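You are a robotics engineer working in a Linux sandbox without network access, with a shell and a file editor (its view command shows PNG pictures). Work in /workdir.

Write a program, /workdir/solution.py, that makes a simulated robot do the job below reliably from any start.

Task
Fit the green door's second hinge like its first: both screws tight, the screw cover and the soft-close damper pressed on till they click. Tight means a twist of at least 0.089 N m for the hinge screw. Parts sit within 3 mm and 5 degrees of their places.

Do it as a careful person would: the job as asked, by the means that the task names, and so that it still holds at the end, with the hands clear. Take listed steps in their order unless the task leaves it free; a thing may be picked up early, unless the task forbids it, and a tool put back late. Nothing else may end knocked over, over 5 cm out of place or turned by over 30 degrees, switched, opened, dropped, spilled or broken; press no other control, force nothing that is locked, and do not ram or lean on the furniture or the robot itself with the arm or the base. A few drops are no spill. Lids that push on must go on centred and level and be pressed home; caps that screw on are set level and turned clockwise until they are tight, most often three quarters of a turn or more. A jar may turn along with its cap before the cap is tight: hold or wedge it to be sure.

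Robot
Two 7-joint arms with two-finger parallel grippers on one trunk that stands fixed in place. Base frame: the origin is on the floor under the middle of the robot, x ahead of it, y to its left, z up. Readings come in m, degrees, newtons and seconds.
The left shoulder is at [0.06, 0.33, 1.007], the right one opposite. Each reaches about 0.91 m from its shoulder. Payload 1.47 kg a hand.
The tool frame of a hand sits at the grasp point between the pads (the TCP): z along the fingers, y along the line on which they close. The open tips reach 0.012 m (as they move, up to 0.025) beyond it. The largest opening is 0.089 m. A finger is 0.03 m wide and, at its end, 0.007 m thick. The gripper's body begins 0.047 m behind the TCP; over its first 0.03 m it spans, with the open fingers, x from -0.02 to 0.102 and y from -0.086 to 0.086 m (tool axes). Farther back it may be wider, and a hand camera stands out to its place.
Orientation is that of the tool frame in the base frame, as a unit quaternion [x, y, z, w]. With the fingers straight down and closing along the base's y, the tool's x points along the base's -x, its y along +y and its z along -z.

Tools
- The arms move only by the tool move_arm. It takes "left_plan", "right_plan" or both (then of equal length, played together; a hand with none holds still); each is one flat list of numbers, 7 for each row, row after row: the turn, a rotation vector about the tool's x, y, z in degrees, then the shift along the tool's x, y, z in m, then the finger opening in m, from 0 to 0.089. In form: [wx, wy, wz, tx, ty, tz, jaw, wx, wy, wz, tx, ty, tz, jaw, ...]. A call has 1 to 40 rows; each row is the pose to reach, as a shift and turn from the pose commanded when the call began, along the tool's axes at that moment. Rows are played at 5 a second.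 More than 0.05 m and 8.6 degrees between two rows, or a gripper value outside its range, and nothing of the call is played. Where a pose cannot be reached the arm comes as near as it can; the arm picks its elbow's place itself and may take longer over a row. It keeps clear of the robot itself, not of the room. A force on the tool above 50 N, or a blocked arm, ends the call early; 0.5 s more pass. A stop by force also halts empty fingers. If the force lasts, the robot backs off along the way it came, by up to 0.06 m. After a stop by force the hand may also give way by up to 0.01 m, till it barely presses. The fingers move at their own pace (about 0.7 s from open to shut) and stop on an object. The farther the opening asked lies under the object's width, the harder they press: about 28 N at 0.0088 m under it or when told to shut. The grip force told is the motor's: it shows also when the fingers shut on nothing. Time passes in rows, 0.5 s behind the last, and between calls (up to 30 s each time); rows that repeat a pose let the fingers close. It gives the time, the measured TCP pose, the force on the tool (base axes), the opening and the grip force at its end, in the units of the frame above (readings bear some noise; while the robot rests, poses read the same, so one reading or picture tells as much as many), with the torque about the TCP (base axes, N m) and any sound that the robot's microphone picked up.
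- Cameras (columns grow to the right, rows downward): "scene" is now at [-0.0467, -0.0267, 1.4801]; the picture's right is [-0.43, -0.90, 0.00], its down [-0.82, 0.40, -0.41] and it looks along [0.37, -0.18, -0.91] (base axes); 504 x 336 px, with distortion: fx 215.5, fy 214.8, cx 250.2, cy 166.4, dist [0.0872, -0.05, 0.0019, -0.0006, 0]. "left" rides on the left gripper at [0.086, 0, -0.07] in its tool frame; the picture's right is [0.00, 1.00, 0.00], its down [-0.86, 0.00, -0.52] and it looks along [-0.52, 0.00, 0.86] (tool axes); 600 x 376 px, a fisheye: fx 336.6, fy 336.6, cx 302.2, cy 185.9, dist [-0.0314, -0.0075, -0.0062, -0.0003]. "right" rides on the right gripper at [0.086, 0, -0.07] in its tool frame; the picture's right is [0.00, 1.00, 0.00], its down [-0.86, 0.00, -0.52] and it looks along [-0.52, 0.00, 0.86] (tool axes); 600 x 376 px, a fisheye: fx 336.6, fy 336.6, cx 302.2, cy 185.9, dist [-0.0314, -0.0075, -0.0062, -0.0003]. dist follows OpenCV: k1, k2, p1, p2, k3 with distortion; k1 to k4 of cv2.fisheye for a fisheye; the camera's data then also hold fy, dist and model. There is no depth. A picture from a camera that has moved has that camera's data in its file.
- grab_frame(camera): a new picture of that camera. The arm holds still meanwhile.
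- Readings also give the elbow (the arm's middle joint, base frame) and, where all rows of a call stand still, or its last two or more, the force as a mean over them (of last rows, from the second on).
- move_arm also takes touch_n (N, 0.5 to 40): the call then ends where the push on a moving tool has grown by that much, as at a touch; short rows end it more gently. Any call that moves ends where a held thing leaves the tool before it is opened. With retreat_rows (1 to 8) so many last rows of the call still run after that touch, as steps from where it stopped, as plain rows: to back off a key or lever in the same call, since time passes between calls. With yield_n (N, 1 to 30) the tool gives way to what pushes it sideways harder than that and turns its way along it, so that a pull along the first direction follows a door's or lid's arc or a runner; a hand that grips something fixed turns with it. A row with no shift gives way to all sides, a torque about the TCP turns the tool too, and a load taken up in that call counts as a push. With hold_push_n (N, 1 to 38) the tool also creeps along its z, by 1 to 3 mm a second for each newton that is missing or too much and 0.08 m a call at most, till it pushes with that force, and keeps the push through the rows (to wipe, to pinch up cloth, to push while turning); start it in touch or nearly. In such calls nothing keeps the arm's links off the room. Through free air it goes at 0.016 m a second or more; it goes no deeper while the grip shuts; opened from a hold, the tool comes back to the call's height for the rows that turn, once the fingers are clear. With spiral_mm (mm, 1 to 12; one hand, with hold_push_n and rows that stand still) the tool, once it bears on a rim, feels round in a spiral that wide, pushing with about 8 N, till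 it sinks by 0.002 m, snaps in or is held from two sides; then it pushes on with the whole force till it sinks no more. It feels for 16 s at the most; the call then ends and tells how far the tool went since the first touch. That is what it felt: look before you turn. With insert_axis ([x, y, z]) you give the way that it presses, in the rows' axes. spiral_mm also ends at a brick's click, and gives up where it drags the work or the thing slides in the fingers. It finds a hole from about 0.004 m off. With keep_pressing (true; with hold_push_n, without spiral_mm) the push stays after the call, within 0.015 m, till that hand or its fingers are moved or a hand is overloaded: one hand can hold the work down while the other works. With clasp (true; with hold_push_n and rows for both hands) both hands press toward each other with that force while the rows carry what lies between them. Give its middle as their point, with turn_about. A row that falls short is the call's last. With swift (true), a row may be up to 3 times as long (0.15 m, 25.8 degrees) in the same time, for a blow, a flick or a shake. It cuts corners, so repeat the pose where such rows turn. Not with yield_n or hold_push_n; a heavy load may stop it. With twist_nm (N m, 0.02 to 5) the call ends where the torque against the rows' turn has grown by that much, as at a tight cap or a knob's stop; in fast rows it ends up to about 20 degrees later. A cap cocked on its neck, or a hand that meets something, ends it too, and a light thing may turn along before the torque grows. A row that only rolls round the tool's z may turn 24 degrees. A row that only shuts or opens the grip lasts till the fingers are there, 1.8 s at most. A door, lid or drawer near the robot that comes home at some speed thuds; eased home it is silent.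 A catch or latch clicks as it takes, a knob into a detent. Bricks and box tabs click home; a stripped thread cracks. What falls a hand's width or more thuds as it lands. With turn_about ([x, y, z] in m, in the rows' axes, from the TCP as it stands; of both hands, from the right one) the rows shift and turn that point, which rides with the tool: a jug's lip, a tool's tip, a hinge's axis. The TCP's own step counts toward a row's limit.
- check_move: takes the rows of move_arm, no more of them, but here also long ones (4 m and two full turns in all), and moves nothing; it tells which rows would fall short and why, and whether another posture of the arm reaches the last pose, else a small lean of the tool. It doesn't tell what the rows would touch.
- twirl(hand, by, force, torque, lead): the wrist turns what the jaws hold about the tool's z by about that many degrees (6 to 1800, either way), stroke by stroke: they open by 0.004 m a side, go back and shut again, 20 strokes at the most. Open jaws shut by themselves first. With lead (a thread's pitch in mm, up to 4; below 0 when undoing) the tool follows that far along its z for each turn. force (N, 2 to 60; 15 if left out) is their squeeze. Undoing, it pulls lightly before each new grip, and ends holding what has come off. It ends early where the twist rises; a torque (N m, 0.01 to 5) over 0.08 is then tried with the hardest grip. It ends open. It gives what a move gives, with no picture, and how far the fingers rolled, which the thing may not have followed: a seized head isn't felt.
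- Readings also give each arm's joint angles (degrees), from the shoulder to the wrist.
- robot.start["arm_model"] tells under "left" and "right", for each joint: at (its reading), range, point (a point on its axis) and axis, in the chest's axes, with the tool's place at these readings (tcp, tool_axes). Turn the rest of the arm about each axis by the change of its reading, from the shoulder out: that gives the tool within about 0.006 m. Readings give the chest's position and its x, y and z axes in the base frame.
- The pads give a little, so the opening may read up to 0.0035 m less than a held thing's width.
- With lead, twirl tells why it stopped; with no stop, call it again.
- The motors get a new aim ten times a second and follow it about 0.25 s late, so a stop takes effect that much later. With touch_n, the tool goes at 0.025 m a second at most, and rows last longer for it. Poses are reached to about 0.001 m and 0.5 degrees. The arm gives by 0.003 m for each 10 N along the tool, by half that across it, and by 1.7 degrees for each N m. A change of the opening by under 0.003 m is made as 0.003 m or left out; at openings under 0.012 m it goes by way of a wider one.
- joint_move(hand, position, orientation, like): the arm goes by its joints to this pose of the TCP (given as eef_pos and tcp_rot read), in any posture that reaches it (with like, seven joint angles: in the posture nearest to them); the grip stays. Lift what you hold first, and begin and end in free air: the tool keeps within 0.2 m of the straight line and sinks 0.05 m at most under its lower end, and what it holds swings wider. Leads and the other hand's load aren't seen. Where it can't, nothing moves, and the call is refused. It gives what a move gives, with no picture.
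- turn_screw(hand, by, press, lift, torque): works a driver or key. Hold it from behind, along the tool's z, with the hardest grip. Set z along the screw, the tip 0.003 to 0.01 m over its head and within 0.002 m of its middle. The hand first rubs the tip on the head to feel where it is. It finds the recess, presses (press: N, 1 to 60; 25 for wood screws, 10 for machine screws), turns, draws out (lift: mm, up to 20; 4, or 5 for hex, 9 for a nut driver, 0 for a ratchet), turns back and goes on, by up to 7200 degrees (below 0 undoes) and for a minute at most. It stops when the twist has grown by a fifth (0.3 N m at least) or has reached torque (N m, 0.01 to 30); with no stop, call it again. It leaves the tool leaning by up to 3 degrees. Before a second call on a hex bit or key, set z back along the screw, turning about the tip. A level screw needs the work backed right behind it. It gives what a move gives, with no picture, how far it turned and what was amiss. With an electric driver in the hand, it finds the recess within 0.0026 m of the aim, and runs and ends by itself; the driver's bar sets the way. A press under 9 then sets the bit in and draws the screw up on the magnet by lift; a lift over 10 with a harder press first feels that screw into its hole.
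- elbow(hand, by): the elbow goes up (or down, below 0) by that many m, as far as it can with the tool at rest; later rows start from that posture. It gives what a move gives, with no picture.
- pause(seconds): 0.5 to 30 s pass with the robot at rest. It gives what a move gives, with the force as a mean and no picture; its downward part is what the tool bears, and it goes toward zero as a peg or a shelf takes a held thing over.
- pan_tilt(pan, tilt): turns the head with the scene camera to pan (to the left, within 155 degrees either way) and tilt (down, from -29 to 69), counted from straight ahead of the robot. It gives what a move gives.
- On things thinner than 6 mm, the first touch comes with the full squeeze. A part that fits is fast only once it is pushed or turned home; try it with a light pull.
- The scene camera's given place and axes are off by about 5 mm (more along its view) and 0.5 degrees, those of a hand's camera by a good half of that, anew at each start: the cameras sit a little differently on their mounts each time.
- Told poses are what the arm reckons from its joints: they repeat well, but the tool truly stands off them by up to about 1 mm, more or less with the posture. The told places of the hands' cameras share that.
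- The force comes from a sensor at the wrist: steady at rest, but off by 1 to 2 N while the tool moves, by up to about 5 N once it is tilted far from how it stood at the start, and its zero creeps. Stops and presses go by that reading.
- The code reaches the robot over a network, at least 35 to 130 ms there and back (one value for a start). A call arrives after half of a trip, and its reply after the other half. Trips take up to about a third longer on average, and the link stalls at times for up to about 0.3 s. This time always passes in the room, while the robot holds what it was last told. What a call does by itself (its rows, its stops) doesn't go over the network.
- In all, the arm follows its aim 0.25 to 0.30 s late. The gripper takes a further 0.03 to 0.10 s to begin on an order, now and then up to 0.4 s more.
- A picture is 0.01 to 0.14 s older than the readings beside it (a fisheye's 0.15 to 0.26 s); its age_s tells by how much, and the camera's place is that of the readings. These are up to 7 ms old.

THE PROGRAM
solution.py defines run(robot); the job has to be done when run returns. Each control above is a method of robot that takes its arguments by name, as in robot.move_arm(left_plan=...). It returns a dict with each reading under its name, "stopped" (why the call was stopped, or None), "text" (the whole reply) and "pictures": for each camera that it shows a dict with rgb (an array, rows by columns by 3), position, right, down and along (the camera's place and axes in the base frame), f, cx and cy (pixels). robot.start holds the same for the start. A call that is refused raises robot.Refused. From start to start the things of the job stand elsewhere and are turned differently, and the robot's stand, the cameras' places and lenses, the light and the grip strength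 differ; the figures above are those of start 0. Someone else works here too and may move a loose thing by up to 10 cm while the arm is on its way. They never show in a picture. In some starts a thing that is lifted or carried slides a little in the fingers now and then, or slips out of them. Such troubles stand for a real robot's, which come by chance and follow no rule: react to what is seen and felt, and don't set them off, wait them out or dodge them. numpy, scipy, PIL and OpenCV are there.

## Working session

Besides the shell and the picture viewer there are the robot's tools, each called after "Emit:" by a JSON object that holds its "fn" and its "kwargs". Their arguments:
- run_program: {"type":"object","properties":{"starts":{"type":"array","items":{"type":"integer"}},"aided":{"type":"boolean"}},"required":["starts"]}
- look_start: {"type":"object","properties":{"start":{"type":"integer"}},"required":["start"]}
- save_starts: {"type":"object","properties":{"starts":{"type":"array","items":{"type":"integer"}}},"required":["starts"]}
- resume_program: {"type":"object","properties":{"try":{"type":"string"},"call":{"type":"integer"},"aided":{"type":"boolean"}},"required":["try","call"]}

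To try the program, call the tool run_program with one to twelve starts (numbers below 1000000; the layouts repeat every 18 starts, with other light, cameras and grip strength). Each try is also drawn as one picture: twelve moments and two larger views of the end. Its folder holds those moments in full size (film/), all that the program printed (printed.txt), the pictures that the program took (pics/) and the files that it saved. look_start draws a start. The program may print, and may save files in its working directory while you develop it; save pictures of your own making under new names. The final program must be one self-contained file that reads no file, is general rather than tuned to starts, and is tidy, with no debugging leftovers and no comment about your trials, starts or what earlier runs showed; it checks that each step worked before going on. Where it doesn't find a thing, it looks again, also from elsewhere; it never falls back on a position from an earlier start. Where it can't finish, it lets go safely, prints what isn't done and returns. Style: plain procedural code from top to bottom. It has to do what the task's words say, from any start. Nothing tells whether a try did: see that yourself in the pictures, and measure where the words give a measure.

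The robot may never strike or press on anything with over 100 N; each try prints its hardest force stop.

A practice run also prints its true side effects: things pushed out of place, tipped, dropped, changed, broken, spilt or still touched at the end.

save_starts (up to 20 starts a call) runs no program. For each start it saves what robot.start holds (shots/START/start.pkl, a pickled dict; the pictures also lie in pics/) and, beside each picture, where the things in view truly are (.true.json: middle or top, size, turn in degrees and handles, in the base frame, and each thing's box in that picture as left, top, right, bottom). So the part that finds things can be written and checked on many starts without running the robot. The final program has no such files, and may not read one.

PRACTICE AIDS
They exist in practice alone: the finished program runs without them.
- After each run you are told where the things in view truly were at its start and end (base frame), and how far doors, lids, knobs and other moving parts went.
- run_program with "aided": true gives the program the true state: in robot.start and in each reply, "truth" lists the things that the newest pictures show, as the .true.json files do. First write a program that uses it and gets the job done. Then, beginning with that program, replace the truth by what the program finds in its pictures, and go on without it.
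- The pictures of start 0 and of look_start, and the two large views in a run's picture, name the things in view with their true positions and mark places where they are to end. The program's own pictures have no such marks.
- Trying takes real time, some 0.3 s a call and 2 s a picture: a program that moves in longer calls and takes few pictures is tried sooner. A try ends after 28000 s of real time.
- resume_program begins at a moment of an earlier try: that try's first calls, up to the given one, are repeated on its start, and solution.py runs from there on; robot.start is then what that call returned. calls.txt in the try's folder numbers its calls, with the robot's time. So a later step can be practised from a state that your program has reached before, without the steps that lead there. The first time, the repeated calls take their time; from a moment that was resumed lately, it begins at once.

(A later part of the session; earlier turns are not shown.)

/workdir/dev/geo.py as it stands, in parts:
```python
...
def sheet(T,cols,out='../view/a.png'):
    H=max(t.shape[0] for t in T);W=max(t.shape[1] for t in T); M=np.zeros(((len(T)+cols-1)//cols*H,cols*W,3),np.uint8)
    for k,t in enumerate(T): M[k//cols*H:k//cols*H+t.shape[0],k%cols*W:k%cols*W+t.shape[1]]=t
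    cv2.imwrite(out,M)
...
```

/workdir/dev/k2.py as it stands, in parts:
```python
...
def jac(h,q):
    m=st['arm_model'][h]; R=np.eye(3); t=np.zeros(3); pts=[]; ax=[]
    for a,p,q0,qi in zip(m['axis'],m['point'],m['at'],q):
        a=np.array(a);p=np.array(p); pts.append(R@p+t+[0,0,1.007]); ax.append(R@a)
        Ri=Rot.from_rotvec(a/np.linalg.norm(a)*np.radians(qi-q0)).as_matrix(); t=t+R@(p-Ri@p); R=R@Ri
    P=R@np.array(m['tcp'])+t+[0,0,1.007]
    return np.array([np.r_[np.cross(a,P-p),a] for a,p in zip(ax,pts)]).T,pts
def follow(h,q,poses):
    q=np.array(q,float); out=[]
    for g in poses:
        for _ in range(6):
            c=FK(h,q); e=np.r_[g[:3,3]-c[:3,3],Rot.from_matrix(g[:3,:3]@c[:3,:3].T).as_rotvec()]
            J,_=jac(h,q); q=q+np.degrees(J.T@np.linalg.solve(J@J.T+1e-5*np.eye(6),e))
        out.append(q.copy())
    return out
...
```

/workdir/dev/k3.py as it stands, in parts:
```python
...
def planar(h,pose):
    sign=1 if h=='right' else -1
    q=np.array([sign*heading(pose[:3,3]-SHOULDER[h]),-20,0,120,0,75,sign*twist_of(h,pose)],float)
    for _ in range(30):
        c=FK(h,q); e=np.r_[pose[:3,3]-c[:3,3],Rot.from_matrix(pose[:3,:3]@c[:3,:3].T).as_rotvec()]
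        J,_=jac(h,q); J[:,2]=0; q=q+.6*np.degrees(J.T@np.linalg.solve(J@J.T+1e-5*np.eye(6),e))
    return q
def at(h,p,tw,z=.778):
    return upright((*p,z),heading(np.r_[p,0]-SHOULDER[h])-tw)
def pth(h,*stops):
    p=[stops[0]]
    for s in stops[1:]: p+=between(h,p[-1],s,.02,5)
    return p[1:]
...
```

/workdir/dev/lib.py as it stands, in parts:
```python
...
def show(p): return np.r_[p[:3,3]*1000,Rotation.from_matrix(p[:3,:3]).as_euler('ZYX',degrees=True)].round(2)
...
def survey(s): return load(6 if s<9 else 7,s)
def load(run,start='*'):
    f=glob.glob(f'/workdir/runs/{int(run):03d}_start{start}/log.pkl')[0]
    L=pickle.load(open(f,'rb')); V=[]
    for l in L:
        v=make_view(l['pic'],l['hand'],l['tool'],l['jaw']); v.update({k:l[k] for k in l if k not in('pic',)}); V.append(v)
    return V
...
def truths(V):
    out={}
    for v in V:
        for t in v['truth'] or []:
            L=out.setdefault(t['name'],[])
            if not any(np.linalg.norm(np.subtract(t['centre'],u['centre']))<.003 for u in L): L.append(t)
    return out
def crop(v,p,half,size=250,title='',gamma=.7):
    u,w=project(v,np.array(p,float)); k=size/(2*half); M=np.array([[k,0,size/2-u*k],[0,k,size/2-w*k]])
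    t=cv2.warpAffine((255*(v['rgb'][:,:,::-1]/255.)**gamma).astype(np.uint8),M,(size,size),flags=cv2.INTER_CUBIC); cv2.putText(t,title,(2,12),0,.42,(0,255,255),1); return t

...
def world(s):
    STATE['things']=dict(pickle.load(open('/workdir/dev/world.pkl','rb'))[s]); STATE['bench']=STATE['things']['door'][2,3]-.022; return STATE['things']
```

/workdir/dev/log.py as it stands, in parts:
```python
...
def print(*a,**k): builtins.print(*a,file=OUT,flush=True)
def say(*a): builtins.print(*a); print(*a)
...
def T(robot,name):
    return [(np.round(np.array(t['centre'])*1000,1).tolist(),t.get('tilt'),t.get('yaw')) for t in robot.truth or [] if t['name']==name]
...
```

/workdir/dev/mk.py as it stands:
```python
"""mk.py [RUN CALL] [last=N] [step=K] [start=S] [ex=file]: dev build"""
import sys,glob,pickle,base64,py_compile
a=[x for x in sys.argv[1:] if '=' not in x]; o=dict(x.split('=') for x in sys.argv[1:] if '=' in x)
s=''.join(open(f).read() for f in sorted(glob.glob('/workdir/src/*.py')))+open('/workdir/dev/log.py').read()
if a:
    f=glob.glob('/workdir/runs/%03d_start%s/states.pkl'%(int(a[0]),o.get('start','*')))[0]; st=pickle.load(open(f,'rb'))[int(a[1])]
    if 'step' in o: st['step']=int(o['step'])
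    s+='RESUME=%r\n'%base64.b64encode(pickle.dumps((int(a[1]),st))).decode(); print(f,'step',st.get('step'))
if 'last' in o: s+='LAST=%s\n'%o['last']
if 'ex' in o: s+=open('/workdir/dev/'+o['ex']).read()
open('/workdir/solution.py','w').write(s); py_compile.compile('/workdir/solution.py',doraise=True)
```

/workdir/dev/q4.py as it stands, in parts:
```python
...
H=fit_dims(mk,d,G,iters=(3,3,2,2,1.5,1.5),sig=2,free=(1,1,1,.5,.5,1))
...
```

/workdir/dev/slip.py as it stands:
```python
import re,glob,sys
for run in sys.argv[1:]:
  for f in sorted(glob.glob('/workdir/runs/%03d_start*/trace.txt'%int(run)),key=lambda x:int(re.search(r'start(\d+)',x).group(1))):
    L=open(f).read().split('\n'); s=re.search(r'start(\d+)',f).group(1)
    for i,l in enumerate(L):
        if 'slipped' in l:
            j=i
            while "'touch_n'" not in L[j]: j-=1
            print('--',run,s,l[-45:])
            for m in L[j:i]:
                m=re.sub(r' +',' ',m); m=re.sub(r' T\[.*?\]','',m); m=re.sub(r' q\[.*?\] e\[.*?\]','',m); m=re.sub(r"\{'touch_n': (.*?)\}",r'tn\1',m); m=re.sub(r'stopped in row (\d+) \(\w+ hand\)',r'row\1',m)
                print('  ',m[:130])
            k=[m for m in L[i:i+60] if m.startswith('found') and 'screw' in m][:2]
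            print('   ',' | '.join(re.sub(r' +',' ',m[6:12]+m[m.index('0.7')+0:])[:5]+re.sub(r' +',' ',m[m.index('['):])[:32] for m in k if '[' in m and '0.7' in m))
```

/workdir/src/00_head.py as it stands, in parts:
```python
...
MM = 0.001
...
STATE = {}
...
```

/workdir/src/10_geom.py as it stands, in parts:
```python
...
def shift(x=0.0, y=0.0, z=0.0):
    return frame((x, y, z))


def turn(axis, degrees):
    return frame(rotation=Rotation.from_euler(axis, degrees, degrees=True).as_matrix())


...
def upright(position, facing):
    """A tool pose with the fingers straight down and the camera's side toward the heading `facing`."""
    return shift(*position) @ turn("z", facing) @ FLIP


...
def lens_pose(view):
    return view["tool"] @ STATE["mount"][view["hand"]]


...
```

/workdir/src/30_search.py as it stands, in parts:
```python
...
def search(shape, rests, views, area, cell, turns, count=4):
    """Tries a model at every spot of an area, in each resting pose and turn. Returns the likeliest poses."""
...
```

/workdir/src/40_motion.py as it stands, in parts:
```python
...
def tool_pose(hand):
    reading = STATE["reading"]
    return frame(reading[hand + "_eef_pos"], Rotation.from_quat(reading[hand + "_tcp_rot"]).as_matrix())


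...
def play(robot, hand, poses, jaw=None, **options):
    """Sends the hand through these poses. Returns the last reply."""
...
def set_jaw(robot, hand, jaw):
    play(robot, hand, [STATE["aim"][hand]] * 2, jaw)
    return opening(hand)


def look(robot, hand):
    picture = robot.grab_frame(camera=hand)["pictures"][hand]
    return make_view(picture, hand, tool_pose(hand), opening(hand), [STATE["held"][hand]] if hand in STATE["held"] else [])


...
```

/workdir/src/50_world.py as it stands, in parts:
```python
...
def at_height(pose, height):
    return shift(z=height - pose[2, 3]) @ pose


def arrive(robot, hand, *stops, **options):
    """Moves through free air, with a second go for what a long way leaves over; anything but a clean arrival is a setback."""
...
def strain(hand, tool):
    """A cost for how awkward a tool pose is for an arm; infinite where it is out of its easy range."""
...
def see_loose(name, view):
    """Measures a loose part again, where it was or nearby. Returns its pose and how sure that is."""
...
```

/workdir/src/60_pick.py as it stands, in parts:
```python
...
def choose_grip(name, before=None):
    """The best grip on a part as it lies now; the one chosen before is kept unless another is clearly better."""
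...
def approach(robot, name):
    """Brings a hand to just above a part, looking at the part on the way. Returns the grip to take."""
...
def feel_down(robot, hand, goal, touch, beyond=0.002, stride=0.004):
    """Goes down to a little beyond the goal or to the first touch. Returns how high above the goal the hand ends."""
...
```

```bash
cd /workdir
cd dev && cat > s1.py <<'EOF'
from lib import *
ims=[]
for s in (9,11,12):
    V=load(40,s)
    for i,v in enumerate(V):
        for t in v['truth'] or []:
            if 'screw' in t['name'] and 'hinge screw'==t['name'] and .746<t['centre'][2]<.752:
                STATE.update(v['state']); d=np.linalg.norm(lens_pose(v)[:3,3]-t['centre'])
                print(s,i,v['call'],np.round(t['centre'],4),t.get('tilt'),round(d,3))
                if len(ims)<24 and (i%2==0): ims.append(crop(v,t['centre'],0.016*336/d,200,'%d %d'%(s,i)))
sheet(ims,6)
EOF
python3 s1.py | head -70 | awk 'NR%3==1'; grep -n "def sheet" -A8 geo.py
```

```text
9 50 235 [0.373 0.003 0.748] 180 0.333
9 53 248 [0.373 0.003 0.748] 180 0.273
9 56 261 [0.373 0.003 0.748] 180 0.223
9 59 292 [0.373 0.003 0.748] 180 0.174
9 62 308 [0.373 0.003 0.748] 180 0.267
9 65 319 [0.373 0.003 0.748] 180 0.176
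9 68 335 [0.373 0.003 0.748] 180 0.266
9 71 346 [0.373 0.003 0.748] 180 0.174
9 74 362 [0.373 0.003 0.748] 180 0.266
9 77 373 [0.373 0.003 0.748] 180 0.175
9 80 389 [0.373 0.003 0.748] 180 0.266
9 83 400 [0.373 0.003 0.748] 180 0.175
9 86 416 [0.373 0.003 0.748] 180 0.266
9 89 427 [0.373 0.003 0.748] 180 0.174
9 92 443 [0.373 0.003 0.748] 180 0.265
9 95 454 [0.373 0.003 0.748] 180 0.175
9 98 470 [0.373 0.003 0.748] 180 0.267
9 101 481 [0.373 0.003 0.748] 180 0.174
11 21 97 [ 0.299 -0.262  0.748] 180 0.401
11 24 110 [ 0.299 -0.262  0.748] 180 0.182
11 27 126 [ 0.299 -0.262  0.748] 180 0.401
11 30 139 [ 0.299 -0.262  0.748] 180 0.176
11 33 158 [ 0.299 -0.262  0.748] 180 0.401
11 36 172 [ 0.299 -0.262  0.748] 180 0.196
43:def sheet(T,cols,out='../view/a.png'):
44-    H=max(t.shape[0] for t in T);W=max(t.shape[1] for t in T); M=np.zeros(((len(T)+cols-1)//cols*H,cols*W,3),np.uint8)
45-    for k,t in enumerate(T): M[k//cols*H:k//cols*H+t.shape[0],k%cols*W:k%cols*W+t.shape[1]]=t
46-    cv2.imwrite(out,M)
47-def dots(l):
48-    g=l['cam']['rgb'].astype(np.float32).mean(2); bg=cv2.morphologyEx(cv2.GaussianBlur(g,(0,0),.7),cv2.MORPH_CLOSE,cv2.getStructuringElement(2,(21,21)))
49-    d=1-g/np.maximum(bg,1); lab,n=ndi.label((d>.55)&(bg>40)); out=[]
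50-    for k,s in enumerate(ndi.find_objects(lab)):
51-        m=lab==k+1
```

View /workdir/view/a.png

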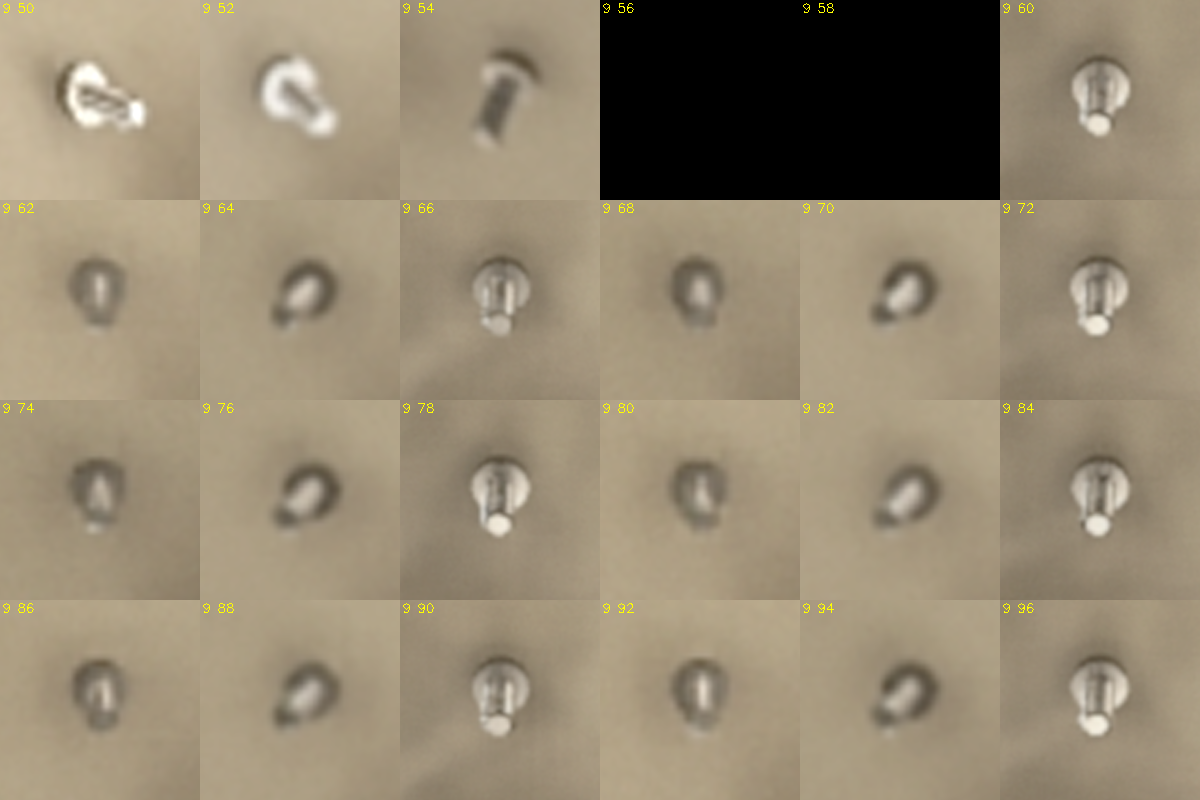

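```bash
cd /workdir/dev && cat > s2.py <<'EOF'
from lib import *
for s in range(18):
    V=survey(s); T=truths(V)
    print(s,[(t['tilt'],round(t['centre'][2],3)) for t in T.get('hinge screw',[])],end='; ')
print()
V=load(40,11)
for i,v in enumerate(V[:26]):
    print(i,v['call'],[(np.round(t['centre'],3).tolist(),t['tilt']) for t in v['truth'] or [] if t['name']=='hinge screw' and t['centre'][2]<.755])
EOF
python3 s2.py
```

```text
0 [(78, 0.743), (78, 0.743)]; 1 [(78, 0.743), (78, 0.743)]; 2 [(77, 0.744), (78, 0.743)]; 3 [(78, 0.743), (78, 0.743)]; 4 [(78, 0.743), (77, 0.744)]; 5 [(78, 0.743), (78, 0.743)]; 6 [(78, 0.743), (78, 0.743)]; 7 [(78, 0.743), (78, 0.743)]; 8 [(78, 0.743), (78, 0.743)]; 9 [(78, 0.743), (78, 0.743)]; 10 [(78, 0.743), (78, 0.743)]; 11 [(78, 0.743), (78, 0.743)]; 12 [(78, 0.743), (78, 0.743)]; 13 [(78, 0.743), (78, 0.743)]; 14 [(78, 0.743), (78, 0.743)]; 15 [(78, 0.743), (78, 0.743)]; 16 [(78, 0.743), (78, 0.743)]; 17 [(77, 0.744), (78, 0.743)]; 
0 5 [([0.279, -0.227, 0.743], 78), ([0.298, -0.28, 0.743], 78)]
1 8 [([0.279, -0.227, 0.743], 78), ([0.298, -0.28, 0.743], 78)]
2 12 [([0.279, -0.227, 0.743], 78), ([0.298, -0.28, 0.743], 78)]
3 15 [([0.279, -0.227, 0.743], 78), ([0.298, -0.28, 0.743], 78)]
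4 18 [([0.279, -0.227, 0.743], 78), ([0.298, -0.28, 0.743], 78)]
5 20 [([0.279, -0.227, 0.743], 78), ([0.298, -0.28, 0.743], 78)]
6 23 [([0.279, -0.227, 0.743], 78), ([0.298, -0.28, 0.743], 78)]
7 26 [([0.279, -0.227, 0.743], 78), ([0.298, -0.28, 0.743], 78)]
8 29 [([0.279, -0.227, 0.743], 78), ([0.298, -0.28, 0.743], 78)]
9 33 [([0.279, -0.227, 0.743], 78), ([0.298, -0.28, 0.743], 78)]
10 38 [([0.279, -0.227, 0.743], 78), ([0.298, -0.28, 0.743], 78)]
11 42 [([0.279, -0.227, 0.743], 78), ([0.298, -0.28, 0.743], 78)]
12 47 [([0.279, -0.227, 0.743], 78), ([0.298, -0.28, 0.743], 78)]
13 49 [([0.279, -0.227, 0.743], 78), ([0.298, -0.28, 0.743], 78)]
14 61 [([0.279, -0.227, 0.743], 78), ([0.298, -0.28, 0.743], 78)]
15 63 [([0.279, -0.227, 0.743], 78), ([0.298, -0.28, 0.743], 78)]
16 69 [([0.279, -0.227, 0.743], 78), ([0.298, -0.28, 0.743], 78)]
17 75 [([0.279, -0.227, 0.743], 78), ([0.298, -0.28, 0.743], 78)]
18 80 [([0.279, -0.227, 0.743], 78), ([0.298, -0.28, 0.743], 78)]
19 82 [([0.279, -0.227, 0.743], 78), ([0.298, -0.28, 0.743], 78)]
20 93 [([0.279, -0.227, 0.743], 78), ([0.299, -0.262, 0.748], 180)]
21 97 [([0.279, -0.227, 0.743], 78), ([0.299, -0.262, 0.748], 180)]
22 102 [([0.279, -0.227, 0.743], 78), ([0.299, -0.262, 0.748], 180)]
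23 106 [([0.279, -0.227, 0.743], 78), ([0.299, -0.262, 0.748], 180)]
24 110 [([0.279, -0.227, 0.743], 78), ([0.299, -0.262, 0.748], 180)]
25 112 [([0.279, -0.227, 0.743], 78), ([0.299, -0.262, 0.748], 180)]
```

```bash
cd /workdir/dev && cat > pin2.py <<'EOF'
import re,glob,sys,numpy as np
rows=[]
for run in sys.argv[1:]:
  for f in sorted(glob.glob('/workdir/runs/%03d_start*/trace.txt'%int(run)),key=lambda x:int(re.search(r'start(\d+)',x).group(1))):
    L=open(f).read().split('\n'); s=re.search(r'start(\d+)',f).group(1); seen=None
    def g(l):
        p=re.search(r'p\[([^\]]*)\]',l); F=re.search(r'F\[([^\]]*)\]',l); Tq=re.search(r'T\[([^\]]*)\]',l)
        return np.array(p.group(1).split(),float),np.array(F.group(1).split(),float),float(re.search(r'jaw([\d.]+)',l).group(1)),float(re.search(r' f(-?\d+)',l).group(1)),float(re.search(r'tilt([\d.]+)',l).group(1))
    for i,l in enumerate(L):
        if ' seen ' in l and '[' in l: seen=(l,np.array(re.search(r'\[(.*)\]',l).group(1).split(),float)); si=i
        if "'touch_n': 2.5" in l and seen and 'screw' in seen[0] and i-si<4 and ' l ' in l[:16]:
            j=i+1
            while not L[j].startswith('#'): j+=1
            if 'touch_n' in L[j]: continue
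            a,b=g(l),g(L[j]); k=j+1
            while not L[k].startswith('#'): k+=1
            c=g(L[k]); pre=g([m for m in L[si:i] if m.startswith('#')][-1])
            d=seen[1][:2]-a[0][:2]; fa=np.radians(a[3]); D=d@[np.cos(fa),np.sin(fa)]; lat=d@[-np.sin(fa),np.cos(fa)]
            if D<15: continue
            rows.append((b[2],'%s %2s %4s sh%s D%.1f lat%+.1f yaw%+.0f tl%.1f z%.1f sz%.1f dF%+.1f jaw%.1f -> dz%+.1f j%.1f lift j%.1f'%(run,s,l.split()[0],seen[0].split()[3],D,lat,(seen[1][3]-a[3])%360-180,a[4],a[0][2],seen[1][2],a[1][2]-pre[1][2],a[2],b[0][2]-a[0][2],b[2],c[2])))
for r in sorted(rows): print(r[1])
EOF
python3 pin2.py 38 40
```

```text
38  6 #131 sh0.56 D20.5 lat-0.2 yaw+0 tl0.3 z766.3 sz743.7 dF+0.0 jaw13.7 -> dz+3.5 j0.0 lift j14.1
40  4  #50 sh0.66 D21.8 lat+0.2 yaw+0 tl0.1 z765.1 sz743.9 dF+0.8 jaw13.9 -> dz+3.0 j0.0 lift j13.9
40  6 #163 sh0.51 D21.1 lat+0.6 yaw+0 tl0.6 z766.5 sz744.2 dF+0.0 jaw14.1 -> dz+2.8 j0.0 lift j14.1
40  9 #296 sh0.64 D20.6 lat+0.3 yaw+0 tl0.1 z765.3 sz744.5 dF+0.7 jaw14.0 -> dz+0.0 j0.0 lift j14.0
40  9 #323 sh0.5 D21.1 lat+0.3 yaw+0 tl1.6 z765.8 sz744.3 dF+0.2 jaw13.7 -> dz+0.0 j0.0 lift j14.0
40  9 #350 sh0.64 D20.9 lat-0.4 yaw+0 tl0.4 z765.7 sz744.6 dF+0.7 jaw13.7 -> dz+0.0 j0.0 lift j14.0
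40  9 #377 sh0.63 D21.3 lat-0.1 yaw-0 tl0.3 z765.4 sz744.5 dF+0.6 jaw14.0 -> dz+0.0 j0.0 lift j14.0
40  9 #404 sh0.64 D20.6 lat-0.5 yaw-0 tl0.2 z765.4 sz744.5 dF+0.7 jaw14.4 -> dz-0.1 j0.0 lift j14.0
40  9 #431 sh0.54 D21.4 lat+0.0 yaw-0 tl0.9 z765.8 sz744.3 dF+0.3 jaw13.7 -> dz+0.0 j0.0 lift j14.0
40  9 #458 sh0.64 D20.6 lat+0.5 yaw-0 tl1.4 z765.7 sz744.6 dF+0.7 jaw14.0 -> dz-0.1 j0.0 lift j14.0
40  9 #485 sh0.61 D21.0 lat-1.0 yaw-0 tl0.4 z765.5 sz744.5 dF+0.7 jaw13.7 -> dz+0.0 j0.0 lift j14.0
40 11 #182 sh0.63 D21.3 lat+0.6 yaw+0 tl0.3 z765.3 sz744.0 dF+0.2 jaw13.7 -> dz+0.0 j0.0 lift j14.1
40 11 #275 sh0.55 D20.3 lat-0.6 yaw+0 tl1.1 z765.6 sz744.0 dF+0.0 jaw13.7 -> dz+0.0 j0.0 lift j14.1
40 12 #299 sh0.51 D21.0 lat+0.5 yaw-0 tl0.0 z766.1 sz744.2 dF+0.3 jaw13.6 -> dz-0.1 j0.0 lift j13.9
40 15 #156 sh0.64 D20.9 lat-0.1 yaw-0 tl0.4 z765.6 sz744.3 dF+0.6 jaw14.0 -> dz+2.5 j0.0 lift j14.0
40 16  #71 sh0.56 D21.2 lat-0.2 yaw-0 tl0.0 z765.4 sz744.4 dF+0.2 jaw14.1 -> dz+2.9 j0.0 lift j14.1
38  6 #109 sh0.6 D21.0 lat+0.5 yaw+0 tl0.5 z764.2 sz743.9 dF+0.7 jaw14.1 -> dz+1.5 j2.7 lift j0.0
38  3 #109 sh0.57 D21.8 lat+0.1 yaw+0 tl0.2 z765.2 sz743.7 dF+0.3 jaw14.0 -> dz+0.3 j3.5 lift j0.0
40 15 #183 sh0.63 D21.1 lat-0.1 yaw+0 tl0.5 z765.6 sz744.3 dF+0.8 jaw13.7 -> dz-0.1 j3.6 lift j3.6
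38  2  #77 sh0.58 D20.3 lat+0.7 yaw-0 tl0.7 z765.8 sz744.8 dF+2.4 jaw13.3 -> dz+0.0 j3.7 lift j3.7
40 11  #84 sh0.65 D21.0 lat+0.1 yaw+0 tl1.0 z765.7 sz744.3 dF+0.6 jaw13.7 -> dz+0.3 j3.7 lift j3.7
38 10  #75 sh0.64 D21.2 lat-0.8 yaw-0 tl0.6 z765.6 sz744.3 dF+0.7 jaw12.9 -> dz-0.1 j3.9 lift j3.9
38 10 #125 sh0.68 D21.1 lat+0.5 yaw+0 tl0.1 z765.6 sz744.4 dF+1.5 jaw14.0 -> dz+0.1 j3.9 lift j3.9
40  9 #109 sh0.64 D20.6 lat-0.1 yaw+0 tl0.3 z765.6 sz744.5 dF+0.6 jaw14.4 -> dz-0.1 j3.9 lift j3.9
40  9 #137 sh0.59 D20.6 lat-0.6 yaw+1 tl1.7 z765.6 sz744.5 dF+0.4 jaw13.7 -> dz+0.0 j3.9 lift j3.9
40  9 #165 sh0.61 D20.7 lat-0.9 yaw-0 tl0.1 z765.5 sz744.4 dF+0.3 jaw13.7 -> dz-0.1 j3.9 lift j3.9
40  9 #226 sh0.55 D20.3 lat+0.3 yaw+0 tl0.7 z765.5 sz744.3 dF+0.1 jaw13.7 -> dz+0.0 j3.9 lift j3.9
40  9 #256 sh0.57 D20.6 lat+0.2 yaw-0 tl0.7 z765.6 sz744.5 dF+0.7 jaw14.0 -> dz-0.1 j3.9 lift j3.9
38  0  #70 sh0.67 D21.7 lat-0.7 yaw+1 tl0.5 z765.1 sz743.5 dF+1.0 jaw12.8 -> dz+0.2 j4.0 lift j4.0
38  0 #108 sh0.53 D21.0 lat-1.3 yaw-0 tl0.7 z765.1 sz743.4 dF+0.6 jaw14.0 -> dz+0.0 j4.0 lift j4.0
38  2 #114 sh0.72 D21.2 lat-0.1 yaw+1 tl0.1 z765.4 sz744.9 dF+0.7 jaw13.9 -> dz+0.0 j4.0 lift j4.0
38  4  #39 sh0.65 D21.2 lat-1.0 yaw-1 tl0.5 z765.4 sz744.3 dF+0.9 jaw13.5 -> dz+0.0 j4.0 lift j4.0
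38  4  #52 sh0.52 D21.5 lat-0.5 yaw-1 tl0.3 z765.4 sz744.1 dF+0.3 jaw12.9 -> dz+0.0 j4.0 lift j4.0
38  4  #82 sh0.59 D20.5 lat+0.3 yaw-0 tl0.3 z765.3 sz744.3 dF+0.7 jaw13.5 -> dz+0.0 j4.0 lift j4.0
38  7  #59 sh0.66 D20.6 lat-0.7 yaw-0 tl1.1 z765.3 sz744.6 dF+0.3 jaw13.6 -> dz-0.1 j4.0 lift j4.0
38  7 #113 sh0.69 D20.6 lat+1.1 yaw-0 tl0.8 z765.6 sz744.6 dF+0.8 jaw14.0 -> dz+0.0 j4.0 lift j4.0
38  8  #59 sh0.62 D20.7 lat+0.8 yaw+1 tl0.5 z765.2 sz743.6 dF+1.2 jaw13.6 -> dz+0.0 j4.0 lift j4.0
38  8  #97 sh0.65 D21.3 lat+0.2 yaw-0 tl0.2 z765.3 sz743.6 dF+0.9 jaw14.1 -> dz+0.0 j4.0 lift j4.0
40  4  #79 sh0.67 D20.9 lat+0.8 yaw-0 tl2.0 z765.8 sz744.3 dF+0.6 jaw12.9 -> dz-0.1 j4.0 lift j4.0
40  4 #109 sh0.53 D20.5 lat+0.5 yaw-0 tl0.4 z765.4 sz743.6 dF+0.0 jaw12.5 -> dz-0.1 j4.0 lift j4.0
40  4 #156 sh0.63 D21.3 lat+0.2 yaw-0 tl0.1 z765.4 sz743.9 dF+0.9 jaw13.5 -> dz-0.1 j4.0 lift j4.0
40  4 #204 sh0.61 D21.0 lat-0.7 yaw+1 tl0.4 z765.4 sz744.0 dF+0.7 jaw13.9 -> dz-0.1 j4.0 lift j4.0
40  7  #67 sh0.54 D21.3 lat-0.3 yaw-0 tl0.2 z765.0 sz744.7 dF+0.5 jaw13.6 -> dz-0.1 j4.0 lift j4.0
40  7 #107 sh0.65 D21.3 lat-0.1 yaw+0 tl1.2 z765.3 sz744.5 dF+0.3 jaw14.0 -> dz+0.0 j4.0 lift j4.0
40  8  #70 sh0.64 D20.8 lat+0.3 yaw+0 tl0.3 z765.3 sz744.4 dF+0.2 jaw13.6 -> dz+0.2 j4.0 lift j4.0
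40  8 #134 sh0.59 D21.3 lat+0.6 yaw-0 tl1.3 z765.7 sz744.3 dF+0.5 jaw14.1 -> dz-0.1 j4.0 lift j4.0
40 13  #71 sh0.63 D21.2 lat+0.4 yaw+0 tl0.4 z765.8 sz744.9 dF+0.9 jaw13.7 -> dz+0.0 j4.0 lift j4.0
40 13 #111 sh0.55 D20.7 lat-0.4 yaw+1 tl0.2 z765.6 sz744.9 dF+0.5 jaw13.9 -> dz+0.0 j4.0 lift j4.0
40 14  #80 sh0.61 D20.3 lat+0.1 yaw+0 tl0.4 z765.6 sz744.5 dF+0.2 jaw12.4 -> dz-0.1 j4.0 lift j4.0
40 14 #135 sh0.52 D21.3 lat+0.0 yaw+0 tl0.4 z765.9 sz744.3 dF+0.4 jaw14.0 -> dz+0.0 j4.0 lift j4.0
40 15  #74 sh0.65 D21.2 lat+1.2 yaw+0 tl0.7 z765.6 sz744.3 dF+1.0 jaw14.4 -> dz+0.0 j4.0 lift j4.0
40 16 #100 sh0.5 D20.8 lat+0.4 yaw+0 tl0.2 z765.2 sz744.5 dF+0.4 jaw13.7 -> dz+0.0 j4.0 lift j4.0
40 16 #155 sh0.61 D20.8 lat+0.3 yaw-0 tl1.2 z765.3 sz744.4 dF+0.3 jaw14.1 -> dz+0.0 j4.0 lift j4.0
40 17  #71 sh0.63 D20.9 lat+0.2 yaw+0 tl1.0 z765.4 sz744.6 dF-0.5 jaw13.7 -> dz+0.0 j4.0 lift j4.0
40 17 #134 sh0.69 D21.0 lat+0.3 yaw-0 tl0.6 z765.4 sz744.5 dF+1.2 jaw14.4 -> dz+0.0 j4.0 lift j4.0
38  1  #72 sh0.48 D20.7 lat+0.8 yaw-1 tl0.7 z765.4 sz743.6 dF+0.4 jaw13.6 -> dz+0.0 j4.1 lift j4.1
38  1 #109 sh0.55 D20.1 lat-0.7 yaw-0 tl0.1 z765.0 sz743.7 dF-0.3 jaw13.9 -> dz+0.1 j4.1 lift j4.1
38  3  #72 sh0.65 D21.3 lat+0.1 yaw-0 tl0.4 z765.2 sz743.9 dF+0.9 jaw12.7 -> dz-0.1 j4.1 lift j4.1
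38  3 #131 sh0.54 D20.7 lat+0.5 yaw+0 tl0.9 z765.6 sz743.9 dF+0.5 jaw14.3 -> dz+0.3 j4.1 lift j4.1
38  5  #91 sh0.73 D21.1 lat+0.1 yaw+1 tl2.9 z765.5 sz744.8 dF+1.4 jaw13.6 -> dz+0.1 j4.1 lift j4.1
38  5 #114 sh0.7 D20.8 lat+0.8 yaw-0 tl1.1 z765.4 sz744.9 dF+0.8 jaw13.6 -> dz+0.0 j4.1 lift j4.1
38  5 #151 sh0.69 D20.3 lat+0.4 yaw+0 tl0.3 z764.8 sz744.8 dF+0.6 jaw13.9 -> dz+0.0 j4.1 lift j4.1
38 11  #72 sh0.66 D21.2 lat+0.2 yaw+1 tl0.2 z765.3 sz743.7 dF+0.7 jaw13.7 -> dz+0.0 j4.1 lift j4.1
40 11 #114 sh0.68 D21.2 lat-0.0 yaw-0 tl0.2 z765.3 sz744.3 dF+0.4 jaw13.3 -> dz+0.0 j4.1 lift j0.0
40 11 #143 sh0.66 D21.4 lat-0.4 yaw+0 tl1.3 z765.8 sz744.0 dF+0.8 jaw14.4 -> dz+0.3 j4.1 lift j4.1
40 12  #95 sh0.59 D20.8 lat-0.5 yaw+0 tl0.3 z766.0 sz744.5 dF+0.6 jaw13.6 -> dz+0.0 j4.1 lift j4.1
40 12 #144 sh0.54 D20.6 lat+0.2 yaw-0 tl0.4 z766.6 sz744.5 dF+0.2 jaw13.9 -> dz+0.2 j4.1 lift j0.0
40 12 #173 sh0.54 D21.1 lat+1.3 yaw+0 tl1.4 z766.5 sz744.5 dF+0.6 jaw13.6 -> dz-0.1 j4.1 lift j4.1
38  6  #70 sh0.55 D20.9 lat-0.0 yaw-0 tl0.8 z765.7 sz744.1 dF+0.7 jaw13.7 -> dz+0.0 j4.2 lift j4.2
38  6 #153 sh0.55 D20.9 lat-0.3 yaw+1 tl1.4 z766.4 sz743.8 dF-0.1 jaw13.7 -> dz+0.0 j4.2 lift j4.2
40  6 #122 sh0.53 D21.8 lat+0.0 yaw-0 tl0.4 z766.3 sz744.1 dF-0.2 jaw14.4 -> dz-0.1 j4.2 lift j4.2
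40  6 #193 sh0.59 D20.9 lat-0.2 yaw+1 tl0.7 z766.7 sz743.9 dF-0.6 jaw13.7 -> dz-0.1 j4.2 lift j4.2
```

```bash
cd /workdir && grep -h -A3 "^offered" runs/0{38,40}_start*/trace.txt | grep "1.5}" | grep -c TOUCH; grep -h -A3 "^offered" runs/0{38,40}_start*/trace.txt | grep -c "1.5}"
cat > dev/x_pin.py <<'EOF'
def AFTER(robot):
    name='first screw'; choice=None
    for rep in range(2):
      for D,hov in [(18,0),(18,1.2),(19.5,0),(19.5,.6),(19.5,1.2),(21,-1),(21,.6),(19.5,-1),(18,.6),(18,1.8),(21,-1),(19.5,-1)]:
        try:
            if choice is None: choice=approach(robot,name)
            else:
                STATE['things'][name]=see_loose(name,look(robot,'left'))[0]; choice=choose_grip(name,choice)
            if not choice['final']: say('not final'); return
            hand=choice['hand']; tool=choice['tool']@shift(x=(21-D)*MM)
            arrive(robot,hand,shift(z=.006)@tool,jaw=choice['jaw'])
            feel_down(robot,hand,tool,2.5,.003); z0=tool_pose(hand)[2,3]
            if hov<0: play(robot,hand,[STATE['aim'][hand]]*6,hold_push_n=4)
            if hov>0:
                a=STATE['aim'][hand]; arrive(robot,hand,shift(z=.004)@a,shift(z=hov*MM)@a,stride=.002,rest=2)
            z1=tool_pose(hand)[2,3]; f1=STATE['reading']['left_force'][2]
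            j=set_jaw(robot,hand,0.0)
            print('RES D',D,'hov',hov,'z0 %.1f h %.1f F %.1f -> jaw %.1f dz %.1f F %.1f'%(z0*1e3,(z1-z0)*1e3,f1,j*1e3,(tool_pose(hand)[2,3]-z1)*1e3,STATE['reading']['left_force'][2]),'STOP' if STATE['reading']['stopped'] else '')
            set_jaw(robot,hand,.014); arrive(robot,hand,shift(z=.03)@choice['tool'])
        except Setback as e: say(e); choice=None
EOF
python3 dev/mk.py 40 62 start=16 ex=x_pin.py
```

```text
0
39
/workdir/runs/040_start16/states.pkl step 3
```

Emit:
{"fn": "resume_program", "kwargs": {"try": "040_start16", "call": 62, "aided": true}}

```text
start 16: the program ran to its end; ended at 330 s after 171 calls; force stops 0; side effects: none; picture: runs/041_start16/film.png
truly, at the start (base frame, m): loose cup hinge middle [0.392, -0.088, 0.765], turned 63.0 degrees; hinge screw middle [0.355, 0.029, 0.743], turned -139.0 degrees; hinge screw middle [0.429, -0.226, 0.743], turned -136.0 degrees; hinge screw cover middle [0.333, -0.173, 0.745], turned -161.0 degrees; soft-close damper middle [0.286, 0.044, 0.751], turned -36.0 degrees; electric cross screwdriver middle [0.517, -0.231, 0.899], turned -83.0 degrees; way bar (green end pushed in: it drives in; red: o middle [0.513, -0.232, 0.848], slid to 0.005 (shut -0.005, open 0.005); electric cross screwdriver shaft middle [0.518, -0.231, 0.795], turned to 0.0 degrees (shut 0.0, open 360.0); tool block middle [0.518, -0.231, 0.775], turned -83.0 degrees; handover label middle [0.433, 0.335, 0.8], turned -90.0 degrees; label feeder middle [0.474, 0.335, 0.77], turned -90.0 degrees; hinge leaflet middle [0.708, -0.01, 0.873], turned -89.0 degrees; handover box right inner wall middle [0.357, 0.432, 0.741], turned to -0.0 degrees (shut 90.0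, open 0.0); handover box right wall top middle [0.357, 0.464, 0.741], turned to -0.0 degrees (shut 90.0, open 0.0)
truly, at the end (base frame, m): loose cup hinge middle [0.388, -0.055, 0.767], turned -90.0 degrees; hinge screw middle [0.365, 0.018, 0.743], turned -121.0 degrees; hinge screw middle [0.429, -0.226, 0.743], turned -136.0 degrees; hinge screw cover middle [0.333, -0.173, 0.745], turned -161.0 degrees; soft-close damper middle [0.286, 0.044, 0.751], turned -36.0 degrees; electric cross screwdriver shaft middle [0.518, -0.231, 0.795], turned to 0.0 degrees (shut 0.0, open 360.0); tool block middle [0.518, -0.231, 0.775], turned -83.0 degrees; way bar (green end pushed in: it drives in; red: o middle [0.513, -0.232, 0.848], slid to 0.005 (shut -0.005, open 0.005); handover label middle [0.433, 0.335, 0.8], turned -90.0 degrees; electric cross screwdriver middle [0.517, -0.231, 0.899], turned -83.0 degrees; label feeder middle [0.474, 0.335, 0.77], turned -90.0 degrees; hinge leaflet middle [0.708, -0.01, 0.873], turned -89.0 degrees; handover box right inner wall middle [0.357, 0.432, 0.741], turned to -0.0 degrees (shut 90.0, open 0.0); handover box right wall top middle [0.357, 0.464, 0.741], turned to -0.0 degrees (shut 90.0, open 0.0)
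truly, parts that move: way bar (green end pushed in: it drives in; red: o slides from -5 (shut) to 5 (open) mm: 5 at the start, 5 to 5 on the way, 5 at the end; electric cross screwdriver shaft turns from 0 (shut) to 360 (open) degrees: 0 at the start, 0 to 0 on the way, 0 at the end; handover box right inner wall turns from 90 (shut) to 0 (open) degrees: -0 at the start, -0 to -0 on the way, -0 at the end; handover box right wall top turns from 90 (shut) to 0 (open) degrees: -0 at the start, -0 to -0 on the way, -0 at the end; handover box right outer wall turns from 90 (shut) to 0 (open) degrees: -0 at the start, -0 to -0 on the way, -0 at the end; handover box back wall turns from 90 (shut) to 0 (open) degrees: -0 at the start, -0 to -0 on the way, -0 at the end; handover box right back ear turns from 90 (shut) to 0 (open) degrees: 0 at the start, 0 to 0 on the way, 0 at the end; handover box front wall turns from 90 (shut) to 0 (open) degrees: 0 at the start, 0 to 0 on the way, 0 at the end
== end at call 233 t 329.9
```

```bash
cd /workdir && grep RES runs/041_start16/trace.txt
```

```text
RES D 18 hov 0 z0 765.3 h 0.0 F 0.1 -> jaw 3.6 dz 0.8 F 2.2 
RES D 18 hov 1.2 z0 765.2 h 1.4 F -0.6 -> jaw 2.5 dz 1.0 F 2.5 
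RES D 19.5 hov 0 z0 765.3 h 0.0 F 0.5 -> jaw 4.0 dz 0.0 F -0.4 
RES D 19.5 hov 0.6 z0 765.6 h 0.1 F -0.2 -> jaw 4.0 dz 0.0 F -0.2 
RES D 19.5 hov 1.2 z0 765.6 h 1.1 F -0.3 -> jaw 0.0 dz 2.1 F 4.7 
RES D 21 hov -1 z0 765.2 h -0.2 F 4.1 -> jaw 4.0 dz -0.4 F 2.9 
RES D 21 hov 0.6 z0 765.4 h 0.9 F -0.2 -> jaw 0.0 dz 1.9 F 3.9 
RES D 19.5 hov -1 z0 765.2 h 0.0 F 4.5 -> jaw 4.0 dz -0.5 F 2.7 
RES D 18 hov 0.6 z0 765.3 h 0.3 F -0.1 -> jaw 4.0 dz 0.2 F 0.0 
RES D 18 hov 1.8 z0 765.3 h 1.5 F -0.3 -> jaw 3.6 dz 0.1 F -0.2 
RES D 21 hov -1 z0 765.3 h 0.0 F 2.7 -> jaw 4.0 dz -0.8 F 2.2 
RES D 19.5 hov -1 z0 765.3 h -0.1 F 2.6 -> jaw 4.0 dz -0.5 F 1.2 
RES D 18 hov 0 z0 765.3 h 0.0 F 0.9 -> jaw 4.0 dz 0.0 F -0.1 
RES D 18 hov 1.2 z0 765.4 h 1.3 F 0.1 -> jaw 4.0 dz 0.0 F 0.2 
RES D 19.5 hov 0 z0 765.6 h 0.0 F 0.4 -> jaw 4.0 dz 0.0 F 0.0 
RES D 19.5 hov 0.6 z0 765.6 h 0.5 F -0.5 -> jaw 4.0 dz 0.0 F -0.4 
RES D 19.5 hov 1.2 z0 765.4 h 1.3 F -0.1 -> jaw 0.0 dz 2.2 F 4.2 
RES D 21 hov -1 z0 765.5 h -0.1 F 2.8 -> jaw 4.0 dz -0.8 F 1.1 
RES D 21 hov 0.6 z0 765.4 h 0.1 F -0.3 -> jaw 0.0 dz 2.4 F 4.7 
RES D 19.5 hov -1 z0 765.2 h 0.0 F 2.7 -> jaw 4.0 dz -0.5 F 1.4 
RES D 18 hov 0.6 z0 765.1 h 0.3 F -0.3 -> jaw 3.6 dz 0.0 F -0.1 
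RES D 18 hov 1.8 z0 765.5 h 2.2 F -0.1 -> jaw 4.0 dz -0.9 F -0.4 
RES D 21 hov -1 z0 765.3 h -0.1 F 5.0 -> jaw 4.0 dz -0.5 F 2.9 
RES D 19.5 hov -1 z0 765.3 h 0.0 F 4.9 -> jaw 3.6 dz -0.6 F 2.3 
```

```bash
cd /workdir/dev; cat k2.py k3.py; python3 -c "
from lib import *
for s in range(18): w=world(s); print(s,show(w['door'])[:4],show(w['driver'])[:2],end=' | ')"
```

```text
from lib import *
import kin
from kin import fk,st
Rot=Rotation
def FK(h,q):
    P,R=fk(h,q); return frame(P,R)
def jac(h,q):
    m=st['arm_model'][h]; R=np.eye(3); t=np.zeros(3); pts=[]; ax=[]
    for a,p,q0,qi in zip(m['axis'],m['point'],m['at'],q):
        a=np.array(a);p=np.array(p); pts.append(R@p+t+[0,0,1.007]); ax.append(R@a)
        Ri=Rot.from_rotvec(a/np.linalg.norm(a)*np.radians(qi-q0)).as_matrix(); t=t+R@(p-Ri@p); R=R@Ri
    P=R@np.array(m['tcp'])+t+[0,0,1.007]
    return np.array([np.r_[np.cross(a,P-p),a] for a,p in zip(ax,pts)]).T,pts
def follow(h,q,poses):
    q=np.array(q,float); out=[]
    for g in poses:
        for _ in range(6):
            c=FK(h,q); e=np.r_[g[:3,3]-c[:3,3],Rot.from_matrix(g[:3,:3]@c[:3,:3].T).as_rotvec()]
            J,_=jac(h,q); q=q+np.degrees(J.T@np.linalg.solve(J@J.T+1e-5*np.eye(6),e))
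        out.append(q.copy())
    return out
def path(h,*stops):
    p=[stops[0]]
    for s in stops[1:]: p+=between(h,p[-1],s,.01,2)
    return p[1:]
if __name__=='__main__':
    q=[-46,-40,1,129,0,91,-1]; a=upright((.25,-.52,1.1),-45)
    for y in np.arange(-.48,-.28,.04):
        b=upright((.25+(y+.52)*.25,y,1.1),-45+(y+.52)*92); q=follow('right',q,path('right',a,b))[-1]; a=b; print(q.round(0),jac('right',q)[1][3].round(2))
    H=HANDOVER@turn('y',77.5)
    for p,f in (((.3,-.14,.778),10),((.3,-.14,.778),-150),((.3,-.14,.778),90),((.28,.2,.778),-150),((.28,.2,.778),0),((.28,.2,.778),120),((.33,0.,.778),100),((.33,0.,.778),160)):
        a=upright((.25,.52,1.1),45); g=upright(p,f)
        q=follow('left',[-45,-40,0,130,0,91,0],path('left',a,at_height(g,1.1),g))[-1]
        Q=follow('left',q,path('left',g,at_height(g,.87),H)); R=follow('left',Q[-1],path('left',H,H@shift(z=-.17)))
        print(p,f,q.round(0),Q[-1].round(0),R[-1].round(0))
from k2 import *
import sys
def planar(h,pose):
    sign=1 if h=='right' else -1
    q=np.array([sign*heading(pose[:3,3]-SHOULDER[h]),-20,0,120,0,75,sign*twist_of(h,pose)],float)
    for _ in range(30):
        c=FK(h,q); e=np.r_[pose[:3,3]-c[:3,3],Rot.from_matrix(pose[:3,:3]@c[:3,:3].T).as_rotvec()]
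        J,_=jac(h,q); J[:,2]=0; q=q+.6*np.degrees(J.T@np.linalg.solve(J@J.T+1e-5*np.eye(6),e))
    return q
def at(h,p,tw,z=.778):
    return upright((*p,z),heading(np.r_[p,0]-SHOULDER[h])-tw)
def pth(h,*stops):
    p=[stops[0]]
    for s in stops[1:]: p+=between(h,p[-1],s,.02,5)
    return p[1:]
if __name__=='__main__':
    H=HANDOVER@turn('y',77.5)
    for p in ((.26,-.18),(.38,-.1),(.25,.05),(.33,0.),(.26,.2),(.4,.25)):
        for tw in (-155,-80,0,155):
            g=at('left',p,tw); q=planar('left',g)
            Q=follow('left',q,pth('left',g,at_height(g,.87),H)); R=follow('left',Q[-1],pth('left',H,H@shift(z=-.17)))
            A=np.array(Q+R)
            print(p,tw,q.round(0).astype(int),Q[-1].round(0).astype(int),R[-1].round(0).astype(int),'j7min',A[:,6].min().round(),'e',jac('left',Q[-1])[1][3].round(2))
0 [414.63 -54.6  761.12   0.11] [ 470. -235.] | 1 [ 464.75 -105.13  760.84    0.09] [ 546. -269.] | 2 [415.11  -5.57 762.2   -0.13] [ 553. -181.] | 3 [414.23 -55.4  762.14  -0.1 ] [ 513. -253.] | 4 [414.73 -54.81 761.59   0.05] [ 486. -224.] | 5 [414.53 -55.13 762.4    0.14] [ 502. -256.] | 6 [414.64 -54.98 761.29  -0.02] [ 545. -220.] | 7 [414.18 -55.2  761.97  -0.09] [ 537. -245.] | 8 [ 464.41 -155.62  761.81   -0.04] [ 496. -332.] | 9 [ 464.6  -104.68  762.46   -0.02] [ 494. -276.] | 10 [414.75 -55.41 761.79  -0.02] [ 506. -260.] | 11 [414.83 -55.17 761.77   0.01] [ 484. -252.] | 12 [ 415.28 -105.28  761.64    0.07] [ 509. -295.] | 13 [415.04  -4.56 763.36   0.06] [ 496. -189.] | 14 [414.67 -55.26 762.03  -0.11] [ 487. -247.] | 15 [ 464.87 -105.26  761.57    0.02] [ 558. -280.] | 16 [414.66 -55.57 761.22  -0.01] [ 518. -231.] | 17 [414.46 -54.95 762.24  -0.05] [ 479. -219.] | 
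```

```bash
cd /workdir/dev && cat > k4.py <<'EOF'
from k3 import *
for door in ((.415,-.005),(.415,-.055),(.465,-.105),(.465,-.155)):
  for F in (-95,):
    place=upright((door[0]+.07,door[1]+.06,.816),F); H=place@turn('y',77.5); rows=[]
    for d in ((-.15,-.2),(-.03,-.1),(-.15,0),(-.1,.1),(-.14,.3),(.07,.06),(.12,-.02)):
        for tw in (-155,-80,0,80,155):
            g=at('left',np.add(door,d),tw)
            if strain('left',g)==np.inf: continue
            q=planar('left',g)
            Q=follow('left',q,pth('left',g,at_height(g,.816),place,H)); R=follow('left',Q[-1],pth('left',H,H@shift(x=.05,z=-.17)))
            rows.append(np.r_[Q[-1],R[-1],np.abs(np.array(Q+R)[:,6]).max(),np.array(Q+R)[:,5].min(),jac('left',Q[-1])[1][3]*100])
    rows=np.array(rows); print(door,F,len(rows)); print(rows.min(0).round().astype(int)); print(rows.max(0).round().astype(int))
print(st['arm_model']['left']['range'])
EOF
python3 k4.py
```

```text
(0.415, -0.005) -95 35
[ -61   34  -11  122    6   27 -156  -82   25  -22  119    7   53 -149  139   20   25   28  103]
[  17   83   69  129   90   83 -111    5   72   77  126   72   98 -106  156   38   27   56  122]
(0.415, -0.055) -95 35
[ -55   35   -8  120   -8   20 -155  -79   23  -18  122   -5   45 -148  125   16   26   26   99]
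[  20   91   71  127   95   79 -100    9   82   80  129   76   93  -96  155   38   29   54  122]
(0.465, -0.105) -95 35
[ -43   43    3  107  -16   22 -149  -66   30   -6  112  -12   41 -142  109   18   29   26   96]
[ 15  96  74 113  93  71 -92   4  88  81 119  79  86 -89 155  42  32  49 119]
(0.465, -0.155) -95 25
[ -35   45   12  102  -20   18 -148  -60   30    4  112  -17   35 -141  103   15   30   26   95]
[ 14  99  75 109  93  63 -87   1  91  82 119  81  79 -85 155  40  34  46 118]
[[-175.0, 175.0], [-116.0, 118.0], [-175.0, 175.0], [-3.0, 181.0], [-175.0, 175.0], [-95.0, 178.0], [-175.0, 175.0]]
```

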